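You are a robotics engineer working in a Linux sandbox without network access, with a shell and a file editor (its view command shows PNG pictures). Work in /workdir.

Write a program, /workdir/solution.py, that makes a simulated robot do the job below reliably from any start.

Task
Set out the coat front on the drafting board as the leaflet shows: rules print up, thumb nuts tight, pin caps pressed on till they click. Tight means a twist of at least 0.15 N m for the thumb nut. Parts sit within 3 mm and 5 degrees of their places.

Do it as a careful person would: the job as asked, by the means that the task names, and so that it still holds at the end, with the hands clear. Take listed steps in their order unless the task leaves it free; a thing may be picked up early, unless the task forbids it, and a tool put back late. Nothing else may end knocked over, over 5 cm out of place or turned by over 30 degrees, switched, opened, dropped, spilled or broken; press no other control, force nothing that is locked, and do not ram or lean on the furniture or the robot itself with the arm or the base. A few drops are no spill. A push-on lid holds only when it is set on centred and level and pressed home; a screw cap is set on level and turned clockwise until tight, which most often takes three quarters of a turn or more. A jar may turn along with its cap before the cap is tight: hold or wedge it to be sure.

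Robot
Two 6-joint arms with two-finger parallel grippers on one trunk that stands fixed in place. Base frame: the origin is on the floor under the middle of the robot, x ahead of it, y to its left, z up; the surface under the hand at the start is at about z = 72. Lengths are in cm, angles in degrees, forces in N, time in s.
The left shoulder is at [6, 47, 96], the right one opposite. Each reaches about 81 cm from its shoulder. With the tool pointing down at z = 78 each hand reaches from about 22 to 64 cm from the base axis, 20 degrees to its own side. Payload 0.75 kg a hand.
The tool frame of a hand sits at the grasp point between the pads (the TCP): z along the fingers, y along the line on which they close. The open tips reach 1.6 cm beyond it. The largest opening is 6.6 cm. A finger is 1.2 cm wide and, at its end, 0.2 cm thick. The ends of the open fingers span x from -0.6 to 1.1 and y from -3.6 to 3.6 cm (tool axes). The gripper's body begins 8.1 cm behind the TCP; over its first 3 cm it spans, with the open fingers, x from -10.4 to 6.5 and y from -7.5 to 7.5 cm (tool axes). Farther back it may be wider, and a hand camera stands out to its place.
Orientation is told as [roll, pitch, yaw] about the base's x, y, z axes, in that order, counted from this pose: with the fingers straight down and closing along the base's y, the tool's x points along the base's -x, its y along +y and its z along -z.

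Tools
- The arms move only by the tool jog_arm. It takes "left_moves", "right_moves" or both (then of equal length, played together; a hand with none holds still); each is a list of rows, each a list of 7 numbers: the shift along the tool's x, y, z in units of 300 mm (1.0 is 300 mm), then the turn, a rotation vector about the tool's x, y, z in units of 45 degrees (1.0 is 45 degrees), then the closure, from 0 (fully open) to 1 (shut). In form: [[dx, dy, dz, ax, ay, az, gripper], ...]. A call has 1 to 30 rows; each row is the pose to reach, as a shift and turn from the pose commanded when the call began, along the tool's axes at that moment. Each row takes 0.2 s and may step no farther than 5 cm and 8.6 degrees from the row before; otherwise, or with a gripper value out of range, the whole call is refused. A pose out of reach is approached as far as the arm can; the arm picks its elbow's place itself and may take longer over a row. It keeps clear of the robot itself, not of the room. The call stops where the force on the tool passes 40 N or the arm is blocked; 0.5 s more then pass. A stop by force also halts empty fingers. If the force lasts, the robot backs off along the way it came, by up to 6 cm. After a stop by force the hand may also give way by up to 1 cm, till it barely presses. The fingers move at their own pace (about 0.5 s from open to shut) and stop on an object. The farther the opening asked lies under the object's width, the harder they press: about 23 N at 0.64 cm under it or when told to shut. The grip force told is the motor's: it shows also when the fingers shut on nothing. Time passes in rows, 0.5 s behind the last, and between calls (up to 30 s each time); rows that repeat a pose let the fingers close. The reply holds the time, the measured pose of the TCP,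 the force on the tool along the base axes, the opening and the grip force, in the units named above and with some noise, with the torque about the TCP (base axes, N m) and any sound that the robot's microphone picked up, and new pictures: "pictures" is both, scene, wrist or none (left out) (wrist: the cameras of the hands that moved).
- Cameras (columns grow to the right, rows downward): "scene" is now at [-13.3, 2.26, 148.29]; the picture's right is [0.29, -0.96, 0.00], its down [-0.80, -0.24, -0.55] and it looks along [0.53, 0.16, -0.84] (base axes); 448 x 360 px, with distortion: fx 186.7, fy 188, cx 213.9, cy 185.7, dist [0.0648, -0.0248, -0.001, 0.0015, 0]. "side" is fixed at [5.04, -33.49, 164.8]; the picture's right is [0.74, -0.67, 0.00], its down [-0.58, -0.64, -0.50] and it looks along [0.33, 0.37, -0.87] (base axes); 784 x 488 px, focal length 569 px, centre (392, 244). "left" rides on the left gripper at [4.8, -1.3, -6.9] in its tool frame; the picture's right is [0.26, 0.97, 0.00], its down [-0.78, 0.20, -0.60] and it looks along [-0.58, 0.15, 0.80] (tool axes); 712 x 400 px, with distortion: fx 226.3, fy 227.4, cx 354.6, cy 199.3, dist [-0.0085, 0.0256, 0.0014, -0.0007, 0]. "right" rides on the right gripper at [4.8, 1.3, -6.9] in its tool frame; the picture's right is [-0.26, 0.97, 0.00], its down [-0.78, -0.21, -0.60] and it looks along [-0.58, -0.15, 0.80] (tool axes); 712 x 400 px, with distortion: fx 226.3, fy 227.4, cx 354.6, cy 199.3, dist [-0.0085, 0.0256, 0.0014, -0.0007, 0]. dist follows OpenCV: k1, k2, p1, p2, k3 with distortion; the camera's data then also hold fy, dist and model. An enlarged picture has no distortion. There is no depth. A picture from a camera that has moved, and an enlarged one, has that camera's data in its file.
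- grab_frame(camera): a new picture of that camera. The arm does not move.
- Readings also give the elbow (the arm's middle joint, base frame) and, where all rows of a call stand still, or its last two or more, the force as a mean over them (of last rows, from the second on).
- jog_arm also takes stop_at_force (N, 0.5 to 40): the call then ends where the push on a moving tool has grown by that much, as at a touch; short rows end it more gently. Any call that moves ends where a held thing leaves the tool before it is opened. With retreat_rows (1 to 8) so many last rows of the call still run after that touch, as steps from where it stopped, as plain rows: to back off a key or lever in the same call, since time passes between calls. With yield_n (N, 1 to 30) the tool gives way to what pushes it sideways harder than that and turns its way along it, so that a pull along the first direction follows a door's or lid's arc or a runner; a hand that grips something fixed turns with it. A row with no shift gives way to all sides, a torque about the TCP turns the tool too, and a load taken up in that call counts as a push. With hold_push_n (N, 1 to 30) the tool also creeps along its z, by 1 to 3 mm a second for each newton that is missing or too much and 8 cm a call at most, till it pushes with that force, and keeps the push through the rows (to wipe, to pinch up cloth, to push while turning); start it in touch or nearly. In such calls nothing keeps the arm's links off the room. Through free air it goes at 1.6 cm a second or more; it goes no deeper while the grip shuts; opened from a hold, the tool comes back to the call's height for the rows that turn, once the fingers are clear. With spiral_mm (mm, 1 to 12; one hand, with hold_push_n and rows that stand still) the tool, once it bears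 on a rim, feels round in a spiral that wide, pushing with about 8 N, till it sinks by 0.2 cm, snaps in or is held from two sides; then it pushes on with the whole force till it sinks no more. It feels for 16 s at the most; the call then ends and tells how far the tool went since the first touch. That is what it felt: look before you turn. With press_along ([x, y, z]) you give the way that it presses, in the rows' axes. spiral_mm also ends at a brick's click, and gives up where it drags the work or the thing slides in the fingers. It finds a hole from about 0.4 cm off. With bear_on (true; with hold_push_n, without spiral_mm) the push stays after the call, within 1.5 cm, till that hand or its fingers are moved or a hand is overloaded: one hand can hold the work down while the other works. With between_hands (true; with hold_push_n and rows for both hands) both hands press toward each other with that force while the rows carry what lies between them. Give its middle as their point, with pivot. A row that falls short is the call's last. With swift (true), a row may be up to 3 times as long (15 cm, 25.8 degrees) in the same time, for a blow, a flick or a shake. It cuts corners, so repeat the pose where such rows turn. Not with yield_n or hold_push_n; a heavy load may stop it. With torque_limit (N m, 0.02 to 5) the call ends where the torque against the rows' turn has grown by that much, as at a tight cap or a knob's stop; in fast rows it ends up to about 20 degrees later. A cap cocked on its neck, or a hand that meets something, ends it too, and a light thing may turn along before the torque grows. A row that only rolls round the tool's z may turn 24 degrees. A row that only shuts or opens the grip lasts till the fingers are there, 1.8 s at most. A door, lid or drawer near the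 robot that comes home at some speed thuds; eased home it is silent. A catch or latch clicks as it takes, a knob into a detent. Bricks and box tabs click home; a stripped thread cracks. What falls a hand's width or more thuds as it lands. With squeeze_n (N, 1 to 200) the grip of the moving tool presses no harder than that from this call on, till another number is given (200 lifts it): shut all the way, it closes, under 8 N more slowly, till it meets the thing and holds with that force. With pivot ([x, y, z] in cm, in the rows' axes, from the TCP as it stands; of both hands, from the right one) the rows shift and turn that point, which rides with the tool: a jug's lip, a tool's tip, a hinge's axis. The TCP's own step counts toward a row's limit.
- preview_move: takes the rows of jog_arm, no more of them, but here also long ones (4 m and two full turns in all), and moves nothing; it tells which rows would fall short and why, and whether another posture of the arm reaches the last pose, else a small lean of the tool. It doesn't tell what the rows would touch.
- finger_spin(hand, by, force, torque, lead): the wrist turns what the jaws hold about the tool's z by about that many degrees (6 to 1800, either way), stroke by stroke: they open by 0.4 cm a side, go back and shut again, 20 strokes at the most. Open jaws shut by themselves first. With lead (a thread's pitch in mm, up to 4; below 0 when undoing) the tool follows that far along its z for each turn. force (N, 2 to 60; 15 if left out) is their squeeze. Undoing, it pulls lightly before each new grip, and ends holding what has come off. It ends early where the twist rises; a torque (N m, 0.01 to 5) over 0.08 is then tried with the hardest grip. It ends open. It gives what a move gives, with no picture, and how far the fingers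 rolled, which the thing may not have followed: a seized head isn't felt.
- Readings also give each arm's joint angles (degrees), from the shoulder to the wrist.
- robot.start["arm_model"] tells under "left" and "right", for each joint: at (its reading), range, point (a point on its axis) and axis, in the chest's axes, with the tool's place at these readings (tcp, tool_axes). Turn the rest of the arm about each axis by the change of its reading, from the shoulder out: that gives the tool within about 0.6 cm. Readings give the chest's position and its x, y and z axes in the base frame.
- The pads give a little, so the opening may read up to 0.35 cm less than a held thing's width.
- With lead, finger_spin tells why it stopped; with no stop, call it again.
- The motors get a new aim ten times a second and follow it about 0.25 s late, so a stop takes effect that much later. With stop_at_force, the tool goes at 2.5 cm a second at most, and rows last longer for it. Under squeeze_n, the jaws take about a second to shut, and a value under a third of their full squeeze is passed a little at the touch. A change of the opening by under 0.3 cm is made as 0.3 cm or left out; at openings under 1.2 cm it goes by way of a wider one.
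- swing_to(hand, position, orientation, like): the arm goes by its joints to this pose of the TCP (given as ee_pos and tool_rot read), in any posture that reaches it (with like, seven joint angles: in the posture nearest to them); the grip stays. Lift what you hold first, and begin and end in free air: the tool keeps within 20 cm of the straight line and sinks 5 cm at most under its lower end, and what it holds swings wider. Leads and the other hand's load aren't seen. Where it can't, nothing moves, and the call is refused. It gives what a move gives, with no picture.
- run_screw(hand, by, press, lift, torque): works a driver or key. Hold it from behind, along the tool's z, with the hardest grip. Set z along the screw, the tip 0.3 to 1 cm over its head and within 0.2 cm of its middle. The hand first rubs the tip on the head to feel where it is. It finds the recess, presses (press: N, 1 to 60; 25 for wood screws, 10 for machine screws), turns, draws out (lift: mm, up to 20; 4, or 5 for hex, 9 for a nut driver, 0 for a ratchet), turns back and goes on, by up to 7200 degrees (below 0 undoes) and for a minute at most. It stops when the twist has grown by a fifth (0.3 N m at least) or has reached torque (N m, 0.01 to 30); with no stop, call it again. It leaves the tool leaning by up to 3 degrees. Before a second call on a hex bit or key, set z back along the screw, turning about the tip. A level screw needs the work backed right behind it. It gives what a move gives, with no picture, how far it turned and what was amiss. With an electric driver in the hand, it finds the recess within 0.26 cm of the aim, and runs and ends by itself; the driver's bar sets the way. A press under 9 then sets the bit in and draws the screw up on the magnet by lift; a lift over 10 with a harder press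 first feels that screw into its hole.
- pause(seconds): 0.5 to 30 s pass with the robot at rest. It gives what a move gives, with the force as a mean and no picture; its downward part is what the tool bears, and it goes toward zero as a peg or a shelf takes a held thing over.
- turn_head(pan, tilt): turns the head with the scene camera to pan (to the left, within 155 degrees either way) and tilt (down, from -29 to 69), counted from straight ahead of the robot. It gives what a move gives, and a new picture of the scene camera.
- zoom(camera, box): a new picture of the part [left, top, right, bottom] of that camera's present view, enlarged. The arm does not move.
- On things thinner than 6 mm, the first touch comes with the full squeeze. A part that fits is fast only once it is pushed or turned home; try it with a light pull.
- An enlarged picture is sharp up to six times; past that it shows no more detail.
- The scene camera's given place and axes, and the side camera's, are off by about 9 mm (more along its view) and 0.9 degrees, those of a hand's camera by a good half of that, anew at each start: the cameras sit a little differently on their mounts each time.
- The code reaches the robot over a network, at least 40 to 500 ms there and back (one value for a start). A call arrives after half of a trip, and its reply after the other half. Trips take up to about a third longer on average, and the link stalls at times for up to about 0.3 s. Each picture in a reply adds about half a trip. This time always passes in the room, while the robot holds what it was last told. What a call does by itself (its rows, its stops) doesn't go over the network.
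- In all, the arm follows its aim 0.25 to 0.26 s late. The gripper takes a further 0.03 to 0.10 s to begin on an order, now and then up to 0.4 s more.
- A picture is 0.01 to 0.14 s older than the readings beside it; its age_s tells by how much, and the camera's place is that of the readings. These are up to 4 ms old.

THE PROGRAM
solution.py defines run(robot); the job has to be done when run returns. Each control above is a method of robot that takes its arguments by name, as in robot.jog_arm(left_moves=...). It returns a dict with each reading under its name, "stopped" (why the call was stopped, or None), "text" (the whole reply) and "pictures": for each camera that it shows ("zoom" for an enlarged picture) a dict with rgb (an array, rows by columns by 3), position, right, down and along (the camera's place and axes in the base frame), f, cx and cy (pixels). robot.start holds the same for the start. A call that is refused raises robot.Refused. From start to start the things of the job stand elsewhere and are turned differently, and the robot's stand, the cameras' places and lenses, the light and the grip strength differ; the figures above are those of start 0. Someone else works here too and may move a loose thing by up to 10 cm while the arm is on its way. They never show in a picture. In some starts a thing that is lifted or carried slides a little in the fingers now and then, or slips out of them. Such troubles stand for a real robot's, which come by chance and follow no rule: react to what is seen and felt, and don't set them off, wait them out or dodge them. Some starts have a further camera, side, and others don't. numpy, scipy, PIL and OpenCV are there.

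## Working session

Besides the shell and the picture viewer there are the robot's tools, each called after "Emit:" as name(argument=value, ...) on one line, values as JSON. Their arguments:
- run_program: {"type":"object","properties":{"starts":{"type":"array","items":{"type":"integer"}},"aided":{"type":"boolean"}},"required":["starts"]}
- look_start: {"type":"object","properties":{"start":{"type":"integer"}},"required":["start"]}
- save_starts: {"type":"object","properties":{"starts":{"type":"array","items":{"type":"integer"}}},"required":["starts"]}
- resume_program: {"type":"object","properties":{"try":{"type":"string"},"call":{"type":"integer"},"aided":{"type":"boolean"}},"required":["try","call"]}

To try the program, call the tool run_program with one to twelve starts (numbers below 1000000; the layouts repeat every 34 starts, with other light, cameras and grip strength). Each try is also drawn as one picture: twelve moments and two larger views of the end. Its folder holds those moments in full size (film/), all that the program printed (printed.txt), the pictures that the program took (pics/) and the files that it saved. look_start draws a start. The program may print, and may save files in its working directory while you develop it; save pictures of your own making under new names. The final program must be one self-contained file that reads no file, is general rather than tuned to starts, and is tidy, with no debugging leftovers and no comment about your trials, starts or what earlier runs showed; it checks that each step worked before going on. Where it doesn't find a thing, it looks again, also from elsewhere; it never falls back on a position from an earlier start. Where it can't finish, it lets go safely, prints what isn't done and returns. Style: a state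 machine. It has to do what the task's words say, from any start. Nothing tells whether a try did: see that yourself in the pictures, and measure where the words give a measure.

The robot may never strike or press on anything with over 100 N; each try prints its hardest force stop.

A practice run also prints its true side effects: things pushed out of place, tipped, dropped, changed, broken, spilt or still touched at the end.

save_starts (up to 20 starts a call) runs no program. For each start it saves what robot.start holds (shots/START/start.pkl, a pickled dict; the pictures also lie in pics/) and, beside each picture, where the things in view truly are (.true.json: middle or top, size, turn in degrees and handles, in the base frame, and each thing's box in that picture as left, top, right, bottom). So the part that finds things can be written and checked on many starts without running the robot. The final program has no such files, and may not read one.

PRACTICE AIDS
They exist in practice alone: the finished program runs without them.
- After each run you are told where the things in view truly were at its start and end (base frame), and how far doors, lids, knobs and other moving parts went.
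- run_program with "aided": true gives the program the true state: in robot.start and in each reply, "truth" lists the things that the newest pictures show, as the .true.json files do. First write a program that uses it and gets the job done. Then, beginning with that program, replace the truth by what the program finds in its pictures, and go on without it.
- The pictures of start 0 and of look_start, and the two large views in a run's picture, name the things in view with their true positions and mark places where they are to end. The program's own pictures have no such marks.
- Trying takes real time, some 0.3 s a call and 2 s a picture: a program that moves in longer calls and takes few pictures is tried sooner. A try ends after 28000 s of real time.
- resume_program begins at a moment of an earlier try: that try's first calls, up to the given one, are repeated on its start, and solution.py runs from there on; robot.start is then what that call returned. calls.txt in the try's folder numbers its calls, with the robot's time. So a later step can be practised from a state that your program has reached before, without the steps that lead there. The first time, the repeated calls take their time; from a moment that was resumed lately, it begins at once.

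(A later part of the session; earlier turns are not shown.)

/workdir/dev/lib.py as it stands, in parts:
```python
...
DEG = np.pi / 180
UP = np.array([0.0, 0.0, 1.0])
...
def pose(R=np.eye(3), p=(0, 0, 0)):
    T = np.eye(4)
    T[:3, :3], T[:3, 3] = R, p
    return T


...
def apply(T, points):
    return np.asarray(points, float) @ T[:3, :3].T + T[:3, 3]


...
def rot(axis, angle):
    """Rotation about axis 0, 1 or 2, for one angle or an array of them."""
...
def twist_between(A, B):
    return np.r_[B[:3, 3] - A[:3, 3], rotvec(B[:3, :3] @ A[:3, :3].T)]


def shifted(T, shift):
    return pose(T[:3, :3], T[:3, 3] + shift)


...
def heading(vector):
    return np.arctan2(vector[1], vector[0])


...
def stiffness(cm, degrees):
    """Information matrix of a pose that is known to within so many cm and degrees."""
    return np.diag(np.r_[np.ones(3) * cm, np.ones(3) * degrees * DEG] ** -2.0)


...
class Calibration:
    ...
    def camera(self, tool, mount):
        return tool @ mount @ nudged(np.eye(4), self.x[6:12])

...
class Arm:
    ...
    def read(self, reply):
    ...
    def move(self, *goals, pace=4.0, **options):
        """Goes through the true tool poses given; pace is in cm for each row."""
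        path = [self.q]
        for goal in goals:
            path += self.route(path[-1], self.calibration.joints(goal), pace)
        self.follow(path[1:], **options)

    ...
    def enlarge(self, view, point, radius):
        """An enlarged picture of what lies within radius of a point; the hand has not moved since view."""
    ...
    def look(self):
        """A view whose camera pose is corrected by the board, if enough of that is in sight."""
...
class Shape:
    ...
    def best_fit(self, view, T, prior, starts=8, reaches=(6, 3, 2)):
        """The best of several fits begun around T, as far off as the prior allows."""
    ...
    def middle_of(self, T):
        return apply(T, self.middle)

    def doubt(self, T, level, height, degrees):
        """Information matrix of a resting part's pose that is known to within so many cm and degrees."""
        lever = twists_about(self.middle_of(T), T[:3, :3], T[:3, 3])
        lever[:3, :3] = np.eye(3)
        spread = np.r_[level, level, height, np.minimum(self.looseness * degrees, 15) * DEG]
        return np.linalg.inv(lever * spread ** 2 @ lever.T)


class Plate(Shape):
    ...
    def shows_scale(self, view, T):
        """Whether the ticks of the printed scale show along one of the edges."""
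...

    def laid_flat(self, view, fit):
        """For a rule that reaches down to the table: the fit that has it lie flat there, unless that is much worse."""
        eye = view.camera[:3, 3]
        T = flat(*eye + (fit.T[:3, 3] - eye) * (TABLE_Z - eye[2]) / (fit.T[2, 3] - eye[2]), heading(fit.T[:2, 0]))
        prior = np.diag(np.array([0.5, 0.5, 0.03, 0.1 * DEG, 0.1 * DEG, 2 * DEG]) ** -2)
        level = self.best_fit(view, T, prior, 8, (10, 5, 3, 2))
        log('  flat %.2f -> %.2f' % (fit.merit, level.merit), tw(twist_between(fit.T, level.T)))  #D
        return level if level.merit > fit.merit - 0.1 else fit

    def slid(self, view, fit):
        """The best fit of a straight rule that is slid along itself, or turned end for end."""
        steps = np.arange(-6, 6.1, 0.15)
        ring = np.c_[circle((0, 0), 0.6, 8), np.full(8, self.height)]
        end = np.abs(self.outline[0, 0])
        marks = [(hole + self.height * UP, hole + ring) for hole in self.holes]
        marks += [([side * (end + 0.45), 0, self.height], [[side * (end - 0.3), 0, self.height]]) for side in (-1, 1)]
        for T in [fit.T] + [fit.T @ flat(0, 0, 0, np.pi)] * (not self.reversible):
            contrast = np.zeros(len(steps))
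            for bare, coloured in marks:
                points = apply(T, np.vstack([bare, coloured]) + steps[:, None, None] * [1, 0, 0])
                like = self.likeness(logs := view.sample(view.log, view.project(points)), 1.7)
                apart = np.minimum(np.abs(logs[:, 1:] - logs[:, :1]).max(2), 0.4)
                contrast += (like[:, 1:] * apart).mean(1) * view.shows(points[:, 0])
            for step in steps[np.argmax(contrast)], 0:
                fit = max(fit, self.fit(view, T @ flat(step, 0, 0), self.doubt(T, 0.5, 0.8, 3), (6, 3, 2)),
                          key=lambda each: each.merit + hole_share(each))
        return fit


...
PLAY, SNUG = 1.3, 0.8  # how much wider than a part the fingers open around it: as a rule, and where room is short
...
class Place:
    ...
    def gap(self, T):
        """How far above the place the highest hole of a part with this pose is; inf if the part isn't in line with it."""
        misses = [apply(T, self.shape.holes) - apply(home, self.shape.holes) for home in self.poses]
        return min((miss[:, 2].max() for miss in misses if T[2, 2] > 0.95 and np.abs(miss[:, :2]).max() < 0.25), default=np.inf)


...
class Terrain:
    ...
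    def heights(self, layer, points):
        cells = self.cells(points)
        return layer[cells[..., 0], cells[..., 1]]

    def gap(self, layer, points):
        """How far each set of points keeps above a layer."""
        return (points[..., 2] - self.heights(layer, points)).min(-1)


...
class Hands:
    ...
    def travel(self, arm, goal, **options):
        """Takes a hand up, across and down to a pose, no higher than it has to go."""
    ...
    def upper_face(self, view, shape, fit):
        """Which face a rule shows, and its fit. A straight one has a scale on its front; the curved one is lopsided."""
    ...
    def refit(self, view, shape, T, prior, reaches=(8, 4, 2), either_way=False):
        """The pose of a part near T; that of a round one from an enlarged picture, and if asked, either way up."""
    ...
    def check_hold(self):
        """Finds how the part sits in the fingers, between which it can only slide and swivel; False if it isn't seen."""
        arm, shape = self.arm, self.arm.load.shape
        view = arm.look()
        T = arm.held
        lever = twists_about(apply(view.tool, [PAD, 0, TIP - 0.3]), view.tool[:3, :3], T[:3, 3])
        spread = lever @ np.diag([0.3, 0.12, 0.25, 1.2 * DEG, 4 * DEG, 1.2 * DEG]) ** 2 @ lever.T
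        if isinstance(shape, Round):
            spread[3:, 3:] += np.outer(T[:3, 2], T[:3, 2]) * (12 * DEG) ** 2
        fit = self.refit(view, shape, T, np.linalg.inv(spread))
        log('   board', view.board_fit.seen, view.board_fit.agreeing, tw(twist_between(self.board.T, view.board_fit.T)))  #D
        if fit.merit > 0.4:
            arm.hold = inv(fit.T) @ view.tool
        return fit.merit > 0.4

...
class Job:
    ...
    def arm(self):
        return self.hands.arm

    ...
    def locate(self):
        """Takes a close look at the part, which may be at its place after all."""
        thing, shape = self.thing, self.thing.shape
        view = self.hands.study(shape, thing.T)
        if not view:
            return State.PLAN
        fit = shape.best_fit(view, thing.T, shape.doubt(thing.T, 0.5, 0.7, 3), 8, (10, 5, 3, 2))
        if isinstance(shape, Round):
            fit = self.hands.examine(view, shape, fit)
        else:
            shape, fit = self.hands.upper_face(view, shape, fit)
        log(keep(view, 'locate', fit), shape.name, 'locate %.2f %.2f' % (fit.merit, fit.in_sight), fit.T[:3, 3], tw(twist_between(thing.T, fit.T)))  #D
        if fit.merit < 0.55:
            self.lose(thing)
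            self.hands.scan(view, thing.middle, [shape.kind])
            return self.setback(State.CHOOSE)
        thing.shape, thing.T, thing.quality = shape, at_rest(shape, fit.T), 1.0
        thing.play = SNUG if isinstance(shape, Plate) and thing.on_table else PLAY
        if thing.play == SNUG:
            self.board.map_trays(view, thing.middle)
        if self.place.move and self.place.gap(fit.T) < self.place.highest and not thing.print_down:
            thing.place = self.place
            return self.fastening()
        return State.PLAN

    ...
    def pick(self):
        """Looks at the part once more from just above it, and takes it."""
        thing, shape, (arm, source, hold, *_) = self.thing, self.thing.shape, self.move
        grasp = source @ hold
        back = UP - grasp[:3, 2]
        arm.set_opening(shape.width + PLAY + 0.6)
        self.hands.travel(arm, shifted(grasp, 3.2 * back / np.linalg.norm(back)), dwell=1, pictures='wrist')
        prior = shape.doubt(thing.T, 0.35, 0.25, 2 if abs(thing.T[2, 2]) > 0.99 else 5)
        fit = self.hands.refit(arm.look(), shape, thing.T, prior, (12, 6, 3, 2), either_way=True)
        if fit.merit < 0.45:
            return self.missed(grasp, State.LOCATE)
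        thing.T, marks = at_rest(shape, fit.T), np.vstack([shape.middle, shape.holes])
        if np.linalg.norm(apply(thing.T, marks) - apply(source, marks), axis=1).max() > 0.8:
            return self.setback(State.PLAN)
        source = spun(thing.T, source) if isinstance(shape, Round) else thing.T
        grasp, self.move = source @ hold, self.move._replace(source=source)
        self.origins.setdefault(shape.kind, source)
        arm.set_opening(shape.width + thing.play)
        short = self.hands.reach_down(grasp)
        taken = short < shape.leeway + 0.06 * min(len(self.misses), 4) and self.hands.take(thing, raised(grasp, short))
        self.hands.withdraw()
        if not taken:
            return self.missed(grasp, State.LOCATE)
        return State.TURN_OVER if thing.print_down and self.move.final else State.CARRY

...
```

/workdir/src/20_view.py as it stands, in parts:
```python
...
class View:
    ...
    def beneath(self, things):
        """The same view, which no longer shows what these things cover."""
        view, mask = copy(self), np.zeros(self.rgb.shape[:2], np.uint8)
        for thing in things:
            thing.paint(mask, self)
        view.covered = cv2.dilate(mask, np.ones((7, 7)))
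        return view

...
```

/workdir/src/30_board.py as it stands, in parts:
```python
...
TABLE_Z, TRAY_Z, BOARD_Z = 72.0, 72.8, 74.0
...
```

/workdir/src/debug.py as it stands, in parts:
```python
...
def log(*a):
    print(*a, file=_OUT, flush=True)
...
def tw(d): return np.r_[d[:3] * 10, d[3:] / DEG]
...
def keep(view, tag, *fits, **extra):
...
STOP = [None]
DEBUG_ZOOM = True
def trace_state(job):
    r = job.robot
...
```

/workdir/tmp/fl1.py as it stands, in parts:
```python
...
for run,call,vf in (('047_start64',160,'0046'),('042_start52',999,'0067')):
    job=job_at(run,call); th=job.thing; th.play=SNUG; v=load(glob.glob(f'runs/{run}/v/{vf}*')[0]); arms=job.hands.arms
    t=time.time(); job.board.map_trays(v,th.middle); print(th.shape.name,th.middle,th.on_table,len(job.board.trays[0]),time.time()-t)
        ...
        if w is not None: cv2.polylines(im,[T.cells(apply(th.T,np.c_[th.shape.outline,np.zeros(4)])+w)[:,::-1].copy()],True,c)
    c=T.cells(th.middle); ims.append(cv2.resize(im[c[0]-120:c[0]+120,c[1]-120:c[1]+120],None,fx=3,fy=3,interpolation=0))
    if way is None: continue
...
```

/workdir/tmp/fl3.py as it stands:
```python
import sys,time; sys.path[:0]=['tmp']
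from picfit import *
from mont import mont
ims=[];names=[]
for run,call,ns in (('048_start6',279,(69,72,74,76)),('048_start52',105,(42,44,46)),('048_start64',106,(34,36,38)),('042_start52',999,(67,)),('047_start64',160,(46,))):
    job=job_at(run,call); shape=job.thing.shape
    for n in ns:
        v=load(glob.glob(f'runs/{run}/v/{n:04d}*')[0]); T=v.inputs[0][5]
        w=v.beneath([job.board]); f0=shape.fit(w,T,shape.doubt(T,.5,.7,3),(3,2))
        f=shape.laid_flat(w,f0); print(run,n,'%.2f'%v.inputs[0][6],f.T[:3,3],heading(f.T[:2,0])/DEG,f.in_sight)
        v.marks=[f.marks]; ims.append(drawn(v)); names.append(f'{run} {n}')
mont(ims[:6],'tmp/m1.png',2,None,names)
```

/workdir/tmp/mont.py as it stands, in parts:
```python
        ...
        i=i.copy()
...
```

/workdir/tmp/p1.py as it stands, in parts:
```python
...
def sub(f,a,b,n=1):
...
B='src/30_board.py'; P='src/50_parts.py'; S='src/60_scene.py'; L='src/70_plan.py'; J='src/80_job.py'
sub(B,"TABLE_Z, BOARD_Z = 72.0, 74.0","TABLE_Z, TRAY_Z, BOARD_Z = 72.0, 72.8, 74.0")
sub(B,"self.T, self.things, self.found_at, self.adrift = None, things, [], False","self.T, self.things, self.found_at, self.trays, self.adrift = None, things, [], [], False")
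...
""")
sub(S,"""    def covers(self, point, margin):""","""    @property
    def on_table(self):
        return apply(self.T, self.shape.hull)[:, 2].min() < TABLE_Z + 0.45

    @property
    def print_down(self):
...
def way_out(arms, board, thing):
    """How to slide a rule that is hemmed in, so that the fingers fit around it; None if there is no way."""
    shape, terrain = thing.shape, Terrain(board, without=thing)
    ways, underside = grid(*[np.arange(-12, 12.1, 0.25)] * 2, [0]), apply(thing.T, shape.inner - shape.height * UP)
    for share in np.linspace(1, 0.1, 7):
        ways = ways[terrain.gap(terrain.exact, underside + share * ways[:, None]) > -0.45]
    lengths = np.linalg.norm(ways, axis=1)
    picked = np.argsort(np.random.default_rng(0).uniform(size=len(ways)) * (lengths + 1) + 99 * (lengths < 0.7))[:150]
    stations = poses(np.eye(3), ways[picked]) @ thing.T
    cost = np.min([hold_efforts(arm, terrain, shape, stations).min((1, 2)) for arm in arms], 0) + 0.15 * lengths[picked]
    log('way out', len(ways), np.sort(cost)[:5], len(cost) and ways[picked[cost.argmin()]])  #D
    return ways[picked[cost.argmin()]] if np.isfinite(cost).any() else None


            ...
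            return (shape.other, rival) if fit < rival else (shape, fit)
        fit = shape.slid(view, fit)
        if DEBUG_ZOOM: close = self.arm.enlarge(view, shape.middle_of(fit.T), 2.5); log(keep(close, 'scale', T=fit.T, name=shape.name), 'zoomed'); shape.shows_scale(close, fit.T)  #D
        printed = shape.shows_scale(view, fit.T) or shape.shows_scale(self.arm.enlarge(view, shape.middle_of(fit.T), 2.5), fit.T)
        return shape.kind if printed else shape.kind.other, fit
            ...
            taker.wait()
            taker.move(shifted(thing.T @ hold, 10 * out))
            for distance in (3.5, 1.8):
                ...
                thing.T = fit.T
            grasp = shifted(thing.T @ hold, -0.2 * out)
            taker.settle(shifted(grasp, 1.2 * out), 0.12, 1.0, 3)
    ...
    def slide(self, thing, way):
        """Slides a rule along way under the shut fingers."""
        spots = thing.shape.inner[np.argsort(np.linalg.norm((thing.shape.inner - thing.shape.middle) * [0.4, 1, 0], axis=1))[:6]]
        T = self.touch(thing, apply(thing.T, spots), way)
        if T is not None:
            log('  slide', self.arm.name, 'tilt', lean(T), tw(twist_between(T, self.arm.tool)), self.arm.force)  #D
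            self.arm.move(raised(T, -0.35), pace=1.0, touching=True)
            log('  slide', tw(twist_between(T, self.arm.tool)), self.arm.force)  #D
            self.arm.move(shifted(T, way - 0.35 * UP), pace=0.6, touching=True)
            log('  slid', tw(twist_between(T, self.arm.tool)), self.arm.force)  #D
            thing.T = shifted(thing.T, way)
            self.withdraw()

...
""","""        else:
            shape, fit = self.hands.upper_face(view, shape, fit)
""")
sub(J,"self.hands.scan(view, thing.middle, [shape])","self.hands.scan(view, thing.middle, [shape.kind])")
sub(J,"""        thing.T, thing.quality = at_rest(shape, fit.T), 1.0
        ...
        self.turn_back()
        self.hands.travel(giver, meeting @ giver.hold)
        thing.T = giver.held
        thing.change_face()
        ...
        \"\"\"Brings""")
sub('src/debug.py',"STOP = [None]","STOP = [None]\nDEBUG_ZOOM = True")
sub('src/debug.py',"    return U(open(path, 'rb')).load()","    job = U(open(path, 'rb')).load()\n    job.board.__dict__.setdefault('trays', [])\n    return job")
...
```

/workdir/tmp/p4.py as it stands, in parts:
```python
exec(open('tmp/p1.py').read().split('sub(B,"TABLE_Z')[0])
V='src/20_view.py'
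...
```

View /workdir/tmp/m1.png

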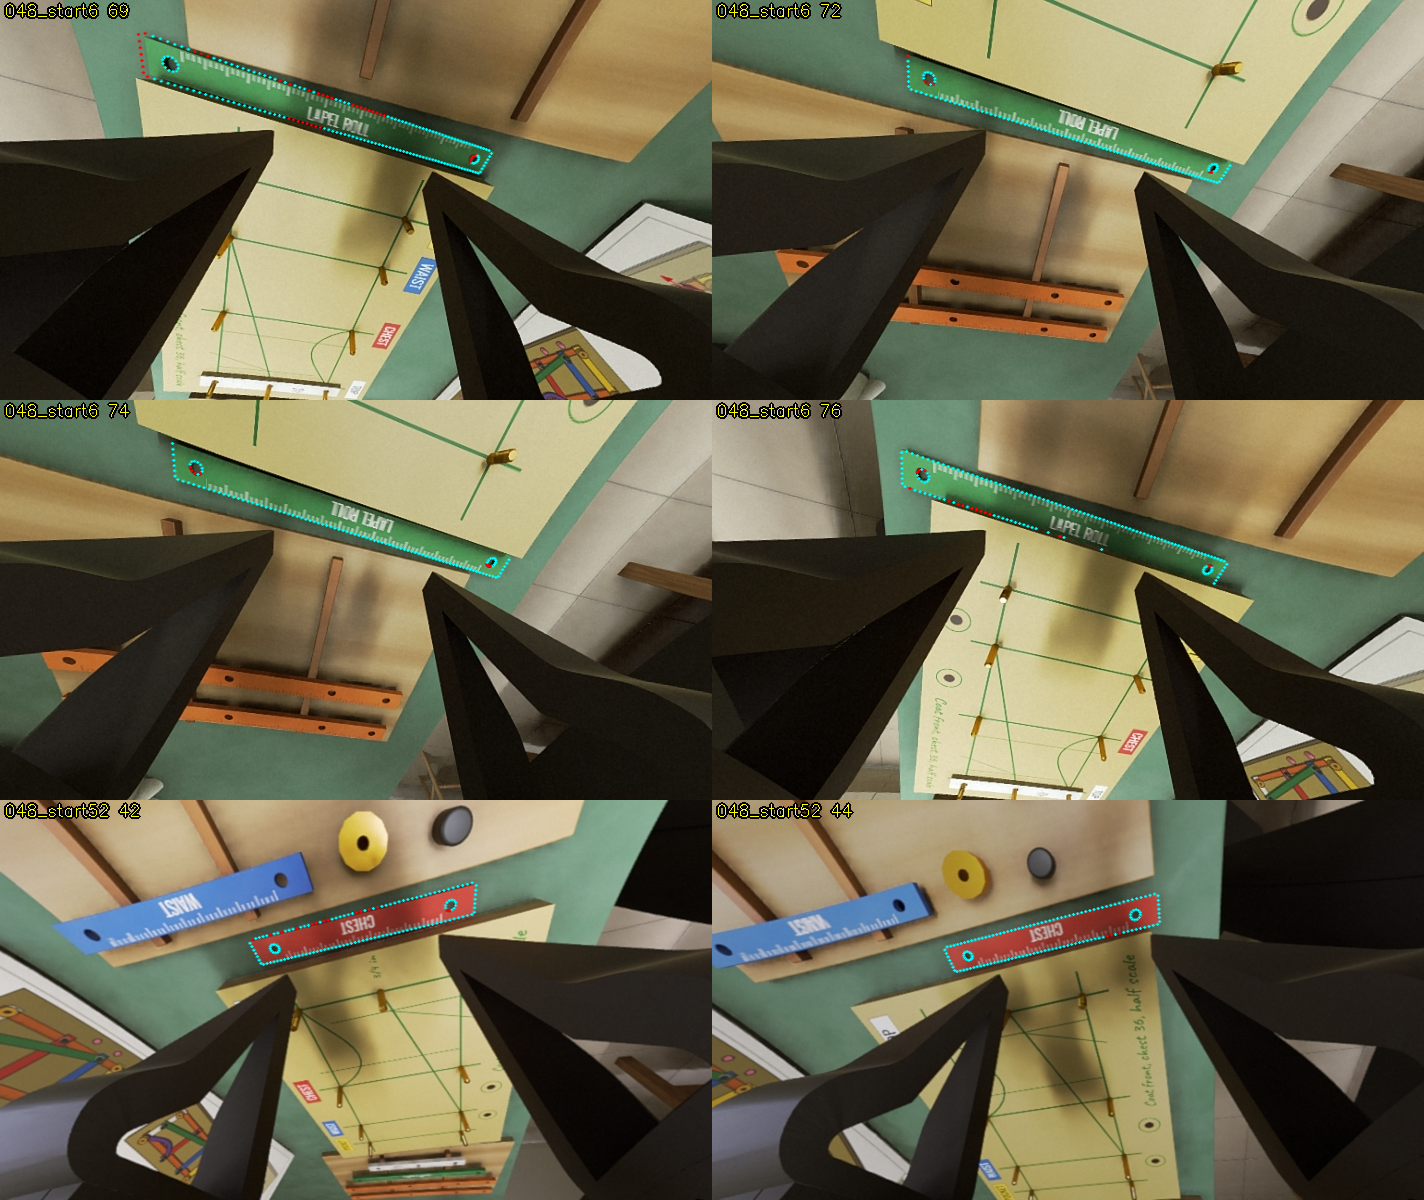

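```bash
cd /workdir; cat > tmp/p5.py <<'E'
exec(open('tmp/p1.py').read().split('sub(B,"TABLE_Z')[0])
s=open(P).read()
a=s.index("    def laid_flat("); b=s.index("    def slid(")
s=s[:a]+'''    def laid_flat(self, view, fit):
        """For a rule that reaches down to the table: the fit that has it lie flat there, unless that is much worse."""
        eye, holes = view.camera[:3, 3], self.holes[[0, -1]] + self.height * UP
        rays = apply(fit.T, holes) - eye
        seen = eye + rays * (TABLE_Z + self.height - eye[2]) / rays[:, 2:]
        R = rot(2, heading(seen[1] - seen[0]))
        prior = np.diag(np.array([0.4, 0.25, 0.02, 0.05 * DEG, 0.05 * DEG, 1 * DEG]) ** -2)
        level = self.best_fit(view, pose(R, seen.mean(0) - R @ holes.mean(0)), prior, 8, (6, 3, 2))
        sunk = max(0, TABLE_Z - 0.2 - apply(fit.T, self.hull)[:, 2].min())
        log('  flat %.2f -> %.2f' % (fit.merit, level.merit), 'sunk %.2f' % sunk, tw(twist_between(fit.T, level.T)))  #D
        return level if level.merit > fit.merit - 0.1 - 0.3 * sunk else fit

'''+s[b:]
open(P,'w').write(s)
sub(P,"""    def doubt(self, T, level, height, degrees):""","""    def on_table(self, T):
        return apply(T, self.hull)[:, 2].min() < TABLE_Z + 0.45

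    def doubt(self, T, level, height, degrees):""")
sub(S,"""    @property
    def on_table(self):
        return apply(self.T, self.shape.hull)[:, 2].min() < TABLE_Z + 0.45

""","")
sub(L,"""    for share in np.linspace(1, 0.1, 7):
        ways = ways[terrain.gap(terrain.exact, underside + share * ways[:, None]) > -0.45]
""","""
    def overlap(points):
        return (terrain.heights(terrain.exact, points) > points[..., 2] + 0.45).mean(-1)

    for share in np.linspace(1, 0.1, 7):
        ways = ways[overlap(underside + share * ways[:, None]) <= overlap(underside) + 0.02]
""")
sub(J,"""        fit = shape.slid(view, fit)
        if DEBUG_ZOOM: close = self.arm.enlarge(view, shape.middle_of(fit.T), 2.5); log(keep(close, 'scale', T=fit.T, name=shape.name), 'zoomed'); shape.shows_scale(close, fit.T)  #D
""","")
sub('src/debug.py',"\nDEBUG_ZOOM = True","")
sub(J,"""        else:
            shape, fit = self.hands.upper_face(view, shape, fit)
""","""        else:
            fit = shape.slid(view, fit) if shape.straight else fit
            if shape.on_table(fit.T):
                fit = shape.laid_flat(view.beneath([self.board]), fit)
            shape, fit = self.hands.upper_face(view, shape, fit)
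""")
sub(J,"isinstance(shape, Plate) and thing.on_table else PLAY","isinstance(shape, Plate) and shape.on_table(thing.T) else PLAY")
sub(J,"""        fit = self.hands.refit(arm.look(), shape, thing.T, prior, (12, 6, 3, 2), either_way=True)
""","""        view = arm.look()
        if thing.play == SNUG:
            view, prior = view.beneath([self.board]), shape.doubt(thing.T, 0.25, 0.08, 0.8)
        fit = self.hands.refit(view, shape, thing.T, prior, (12, 6, 3, 2), either_way=True)
""")
sub(J,"""            self.arm.move(shifted(T, way - 0.35 * UP), pace=0.6, touching=True)
""","""            self.arm.move(shifted(T, way * (1.1 + 0.5 / np.linalg.norm(way)) - 0.35 * UP), pace=0.6, touching=True)
""")
sub(J,'''"""Slides a rule along way under the shut fingers."""''','''"""Slides a rule along way under the shut fingers, which go a little farther, since it lags."""''')
s=open(J).read()
a=s.index("            taker.move(shifted(thing.T @ hold, 10 * out))"); b=s.index("            grasp = shifted(thing.T @ hold, -0.2 * out)")
s=s[:a]+'''            taker.move(shifted(thing.T @ hold, 10 * out), shifted(thing.T @ hold, 2.5 * out), dwell=1, pictures='wrist')
            fit = self.refit(taker.look(), thing.shape, thing.T, stiffness(0.15, 0.7))
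            if fit.merit > 0.5:
                thing.T = fit.T
'''+s[b:]
open(J,'w').write(s)
sub(J,"""        self.hands.travel(giver, meeting @ giver.hold)
""","""        self.hands.travel(giver, meeting @ giver.hold, dwell=1, pictures='wrist')
        self.hands.check_hold()
""")
E
python3 tmp/p5.py; python3 build.py; python3 tmp/fl3.py | head -8; sed -i 's/for run,call,vf in .*/for run,call,vf in (("048_start6",280,"0072"),("048_start6",280,"0076"),("048_start52",105,"0042")):/; s/th=job.thing;/th=job.thing; job.board.trays.clear();/; s/; arms=job.hands.arms/; arms=job.hands.arms; th.T=at_rest(th.shape,th.shape.laid_flat(v.beneath([job.board]),th.shape.fit(v,v.inputs[0][5],th.shape.doubt(th.T,.5,.7,3),(2,))).T)/; s/\[.64.,.52.\]/list("abc")/; s/mont(ims,.tmp.m1.png.,2/mont(ims,"tmp\/m1.png",3/; s/fx=3,fy=3/fx=2.5,fy=2.5/' tmp/fl1.py; python3 tmp/fl1.py
```

```text
2535 lines
  flat 0.78 -> 0.89 sunk 1.19 [-9.63 -0.69 -3.22 -0.08 -8.13  1.24]
048_start6 69 0.78 [39.33 35.05 71.98] -1.9349774696859483 1.0
  flat 0.98 -> 0.95 sunk 0.09 [-0.79 -0.15  1.08  0.09 -0.81 -0.13]
048_start6 72 0.89 [39.31 35.05 71.98] -2.062741995476058 0.5344827586206896
  flat 0.98 -> 0.91 sunk 0.14 [-1.62 -0.07  0.85  0.08 -1.12 -0.18]
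048_start6 74 0.81 [39.29 35.06 71.98] -2.058537822427374 0.5344827586206896
  flat 0.57 -> 0.92 sunk 0.59 [ 3.91  0.45  6.83  0.15  0.37 -0.08]
048_start6 76 0.61 [37.25 34.95 71.97] -2.79097335670988 0.7528735632183908
  flat 0.89 -> 0.95 sunk 0.59 [-3.4  -0.34  1.96  0.02 -2.77 -0.51]Traceback (most recent call last):
  File "/workdir/tmp/fl3.py", line 10, in <module>
    f=shape.laid_flat(w,f0); print(run,n,'%.2f'%v.inputs[0][6],f.T[:3,3],heading(f.T[:2,0])/DEG,f.in_sight)
  File "/workdir/dev/lib.py", line 1051, in laid_flat
    log('  flat %.2f -> %.2f' % (fit.merit, level.merit), 'sunk %.2f' % sunk, tw(twist_between(fit.T, level.T)))  #D
    ~~~^^^^^^^^^^^^^^^^^^^^^^^^^^^^^^^^^^^^^^^^^^^^^^^^^^^^^^^^^^^^^^^^^^^^^^^^^^^^^^^^^^^^^^^^^^^^^^^^^^^^^^^^^
  File "/workdir/dev/lib.py", line 2452, in log
    print(*a, file=_OUT, flush=True)
    ~~~~~^^^^^^^^^^^^^^^^^^^^^^^^^^^
BrokenPipeError: [Errno 32] Broken pipe
Exception ignored on flushing sys.stdout:
BrokenPipeError: [Errno 32] Broken pipe
Traceback (most recent call last):
  File "/workdir/tmp/fl1.py", line 8, in <module>
    t=time.time(); job.board.map_trays(v,th.middle); print(th.shape.name,th.middle,th.on_table,len(job.board.trays[0]),time.time()-t)
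                                                                                   ^^^^^^^^^^^
AttributeError: 'Thing' object has no attribute 'on_table'
```

View /workdir/tmp/m1.png

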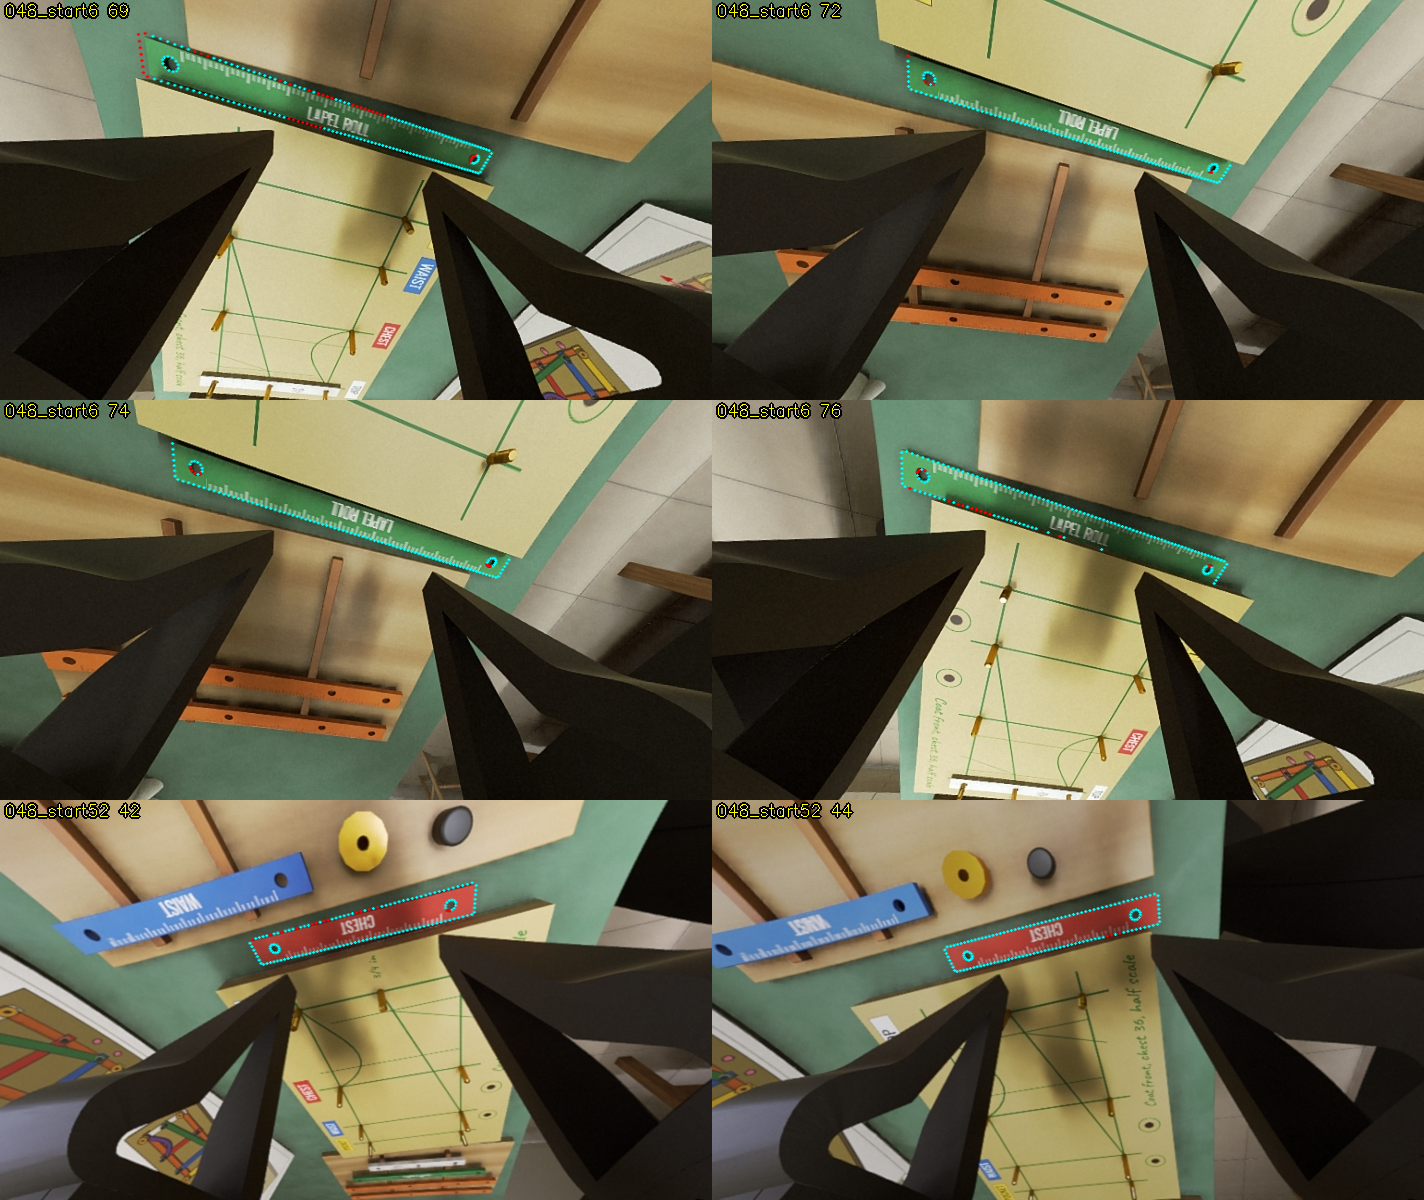

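```bash
cd /workdir; sed -i 's/th.on_table,//' tmp/fl1.py; python3 tmp/fl1.py | grep -v "^ *\[\[\? *-\?[01]\."
```

```text
  flat 0.89 -> 0.95 sunk 0.59 [-3.4  -0.34  1.96  0.02 -2.77 -0.51]
lapel rule [39.33 35.06 72.23] 8586 0.04991602897644043
direct None
way out 200 [1.29 1.29 1.3  1.3  1.32] [ 5.5  -0.25  0.  ]
[ 5.5  -0.25  0.  ] 1.6249876022338867
40 1.0912795066833496
3.943992853164673 left False (np.float64(14.816053415133892), np.float64(3.4570248613553662), np.float64(1.2455061786961816), np.float64(10.113522375082344))
  flat 0.61 -> 0.93 sunk 0.59 [ 3.4   0.45  7.15  0.12 -0.19 -0.06]
lapel rule [37.26 34.96 72.22] 7020 0.03732800483703613
direct None
way out 200 [1.38 1.39 1.41 1.42 1.43] [-0.75  0.    0.  ]
40 1.1239445209503174
4.203797817230225 left False (np.float64(14.501118449575632), np.float64(2.8041629332986764), np.float64(1.7398671712774192), np.float64(9.957088344999537))
  flat 0.92 -> 0.90 sunk 0.00 [-0.16 -0.16  0.47 -0.06 -0.37 -0.13]
chest rule [41.12 -5.73 72.23] 4326 0.03201007843017578
direct None
way out 200 [2.02 2.1  2.1  2.1  2.11] [-7.  0.  0.]
[-7.  0.  0.] 2.3088459968566895
40 0.9884717464447021
4.1610987186431885 right False (np.float64(12.118315161082478), np.float64(1.679618872371968), np.float64(0.7822317478970642), np.float64(9.656464540813445))
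```

View /workdir/tmp/m1.png

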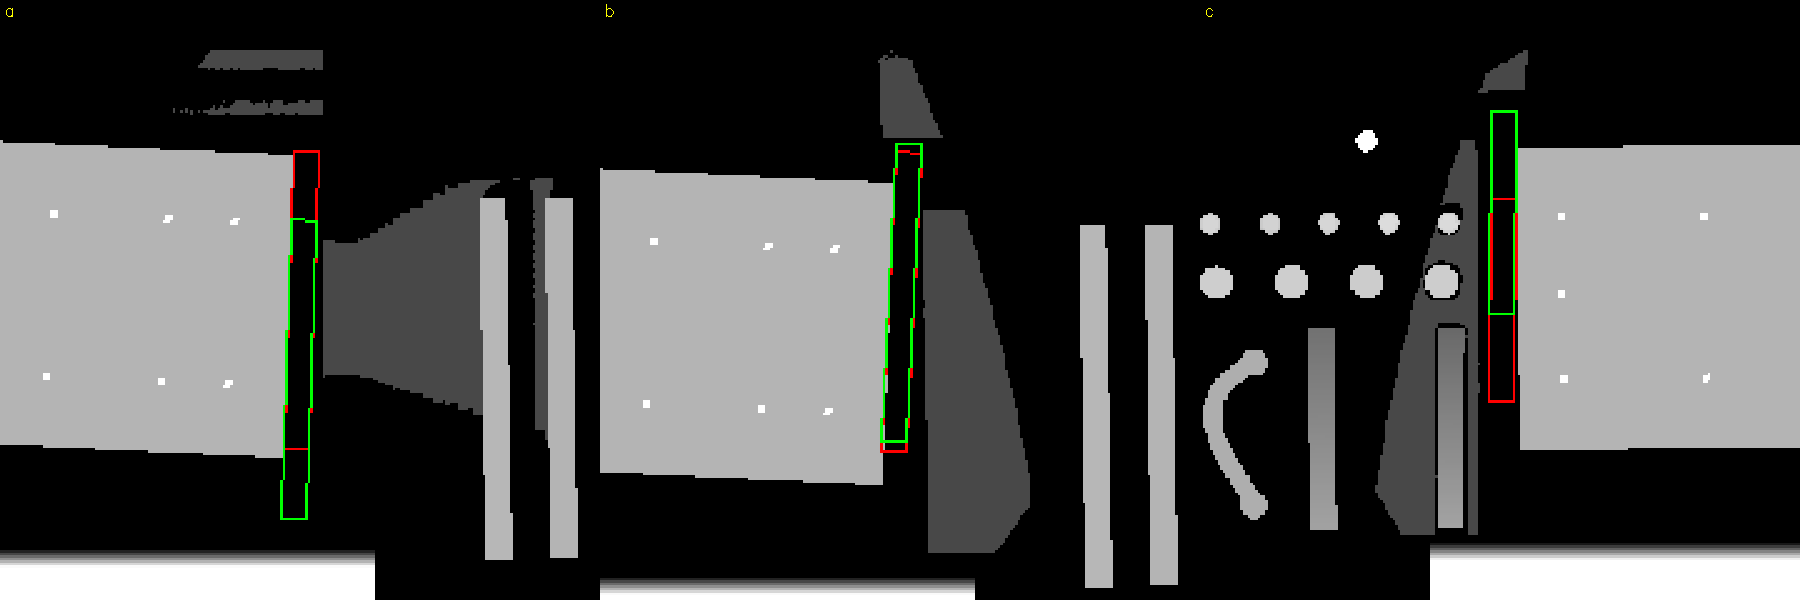

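```bash
cd /workdir; ls; wc -l src/*.py; cat dev/u_main.py
```

```text
build.py
cl
dev
lg
pics
runs
shots
solution.py
src
src_031
src_032
src_035
src_037
src_042
src_046
src_047
start0
tmp
   185 src/10_geometry.py
   145 src/20_view.py
   137 src/30_board.py
   323 src/40_arm.py
    76 src/45_setup.py
   383 src/50_parts.py
   154 src/60_scene.py
   195 src/70_plan.py
   846 src/80_job.py
    91 src/debug.py
  2535 total
# experiment: rules put in the gaps and turned over on purpose
_START = int(os.getcwd().split('start')[-1])
_PLANS = {52: [(CHEST_RULE, 'gap+'), (POCKET_RULE, 'flip')], 64: [(TOP_RULE, 'gap-'), (LONG, 'flip')],
          17: [(WAIST_RULE, 'gap+'), (ARMHOLE, 'flip')], 6: [(TOP_RULE, 'flip'), (LAPEL, 'gap-')]}
_TODO = dict(_PLANS[_START])
_search = Job.search
def _fake_search(self):
    state = _search(self)
    if not hasattr(self, 'cut'):
        self.cut = True; self.draws = 0
        self.detours = [next(p for p in self.places if p.shape is s) for s, _ in _PLANS[_START]]
        for p in self.places: p.given_up = p not in self.detours
    return state
Job.search = _fake_search
_down = Thing.print_down.fget
Thing.print_down = property(lambda self: _down(self) or getattr(self, 'fake', False))
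_change = Thing.change_face
def _fake_change(self):
    self.fake = False; _change(self)
Thing.change_face = _fake_change
_plan = Job.plan
def _fake_plan(self):
    what = _TODO.pop(self.thing.shape, '')
    if what == 'flip':
        log('FAKE flip'); self.thing.fake = True
    state = _plan(self)
    if what.startswith('gap'):
        sign = 1 if what[3] == '+' else -1
        T = self.board.T @ flat(sign * 18.25, 0, 0.3, np.pi / 2)
        self.move = first_move(self.hands.arms, self.board, self.thing, [T, T @ flat(0, 0, 0, np.pi)], [])
        log('FAKE gap', self.move.final); self.move = self.move._replace(final=False); self.dropping = True
    return state
Job.plan = _fake_plan
_set = Job.set_down
def _fake_set(self):
    if getattr(self, 'dropping', False):
        self.dropping = False
        self.hands.put_down(self.target()); self.lose(self.thing); self.misses.append(self.move.source @ self.move.hold)
        return State.CHOOSE
    detours, self.detours = self.detours, []
    try: return _set(self)
    finally: self.detours = detours
Job.set_down = _fake_set
def _fake_insert(self):
    log('FAKE done', self.thing.shape.name)
    self.hands.travel(self.arm, raised(self.origins[self.thing.shape], 1.5) @ self.arm.hold) if self.arm is self.first.get(self.thing.shape) else None
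    if self.arm is not self.first.get(self.thing.shape):
        self.hands.put_down(raised(self.target(), self.place.entry + 0.05))
    else:
        self.hands.put_down(self.origins[self.thing.shape])
    self.place.given_up = True
    return State.CHOOSE
_insert = Job.insert
def _fake_insert(self):
    state = _insert(self)
    if self.thing.place:
        log('FAKE done', self.thing.shape.name); self.place.given_up = True
        return State.CHOOSE
    return state
Job.insert = _fake_insert
Job.inspect = lambda self: State.CHOOSE
Place.blocker = lambda self: None
```

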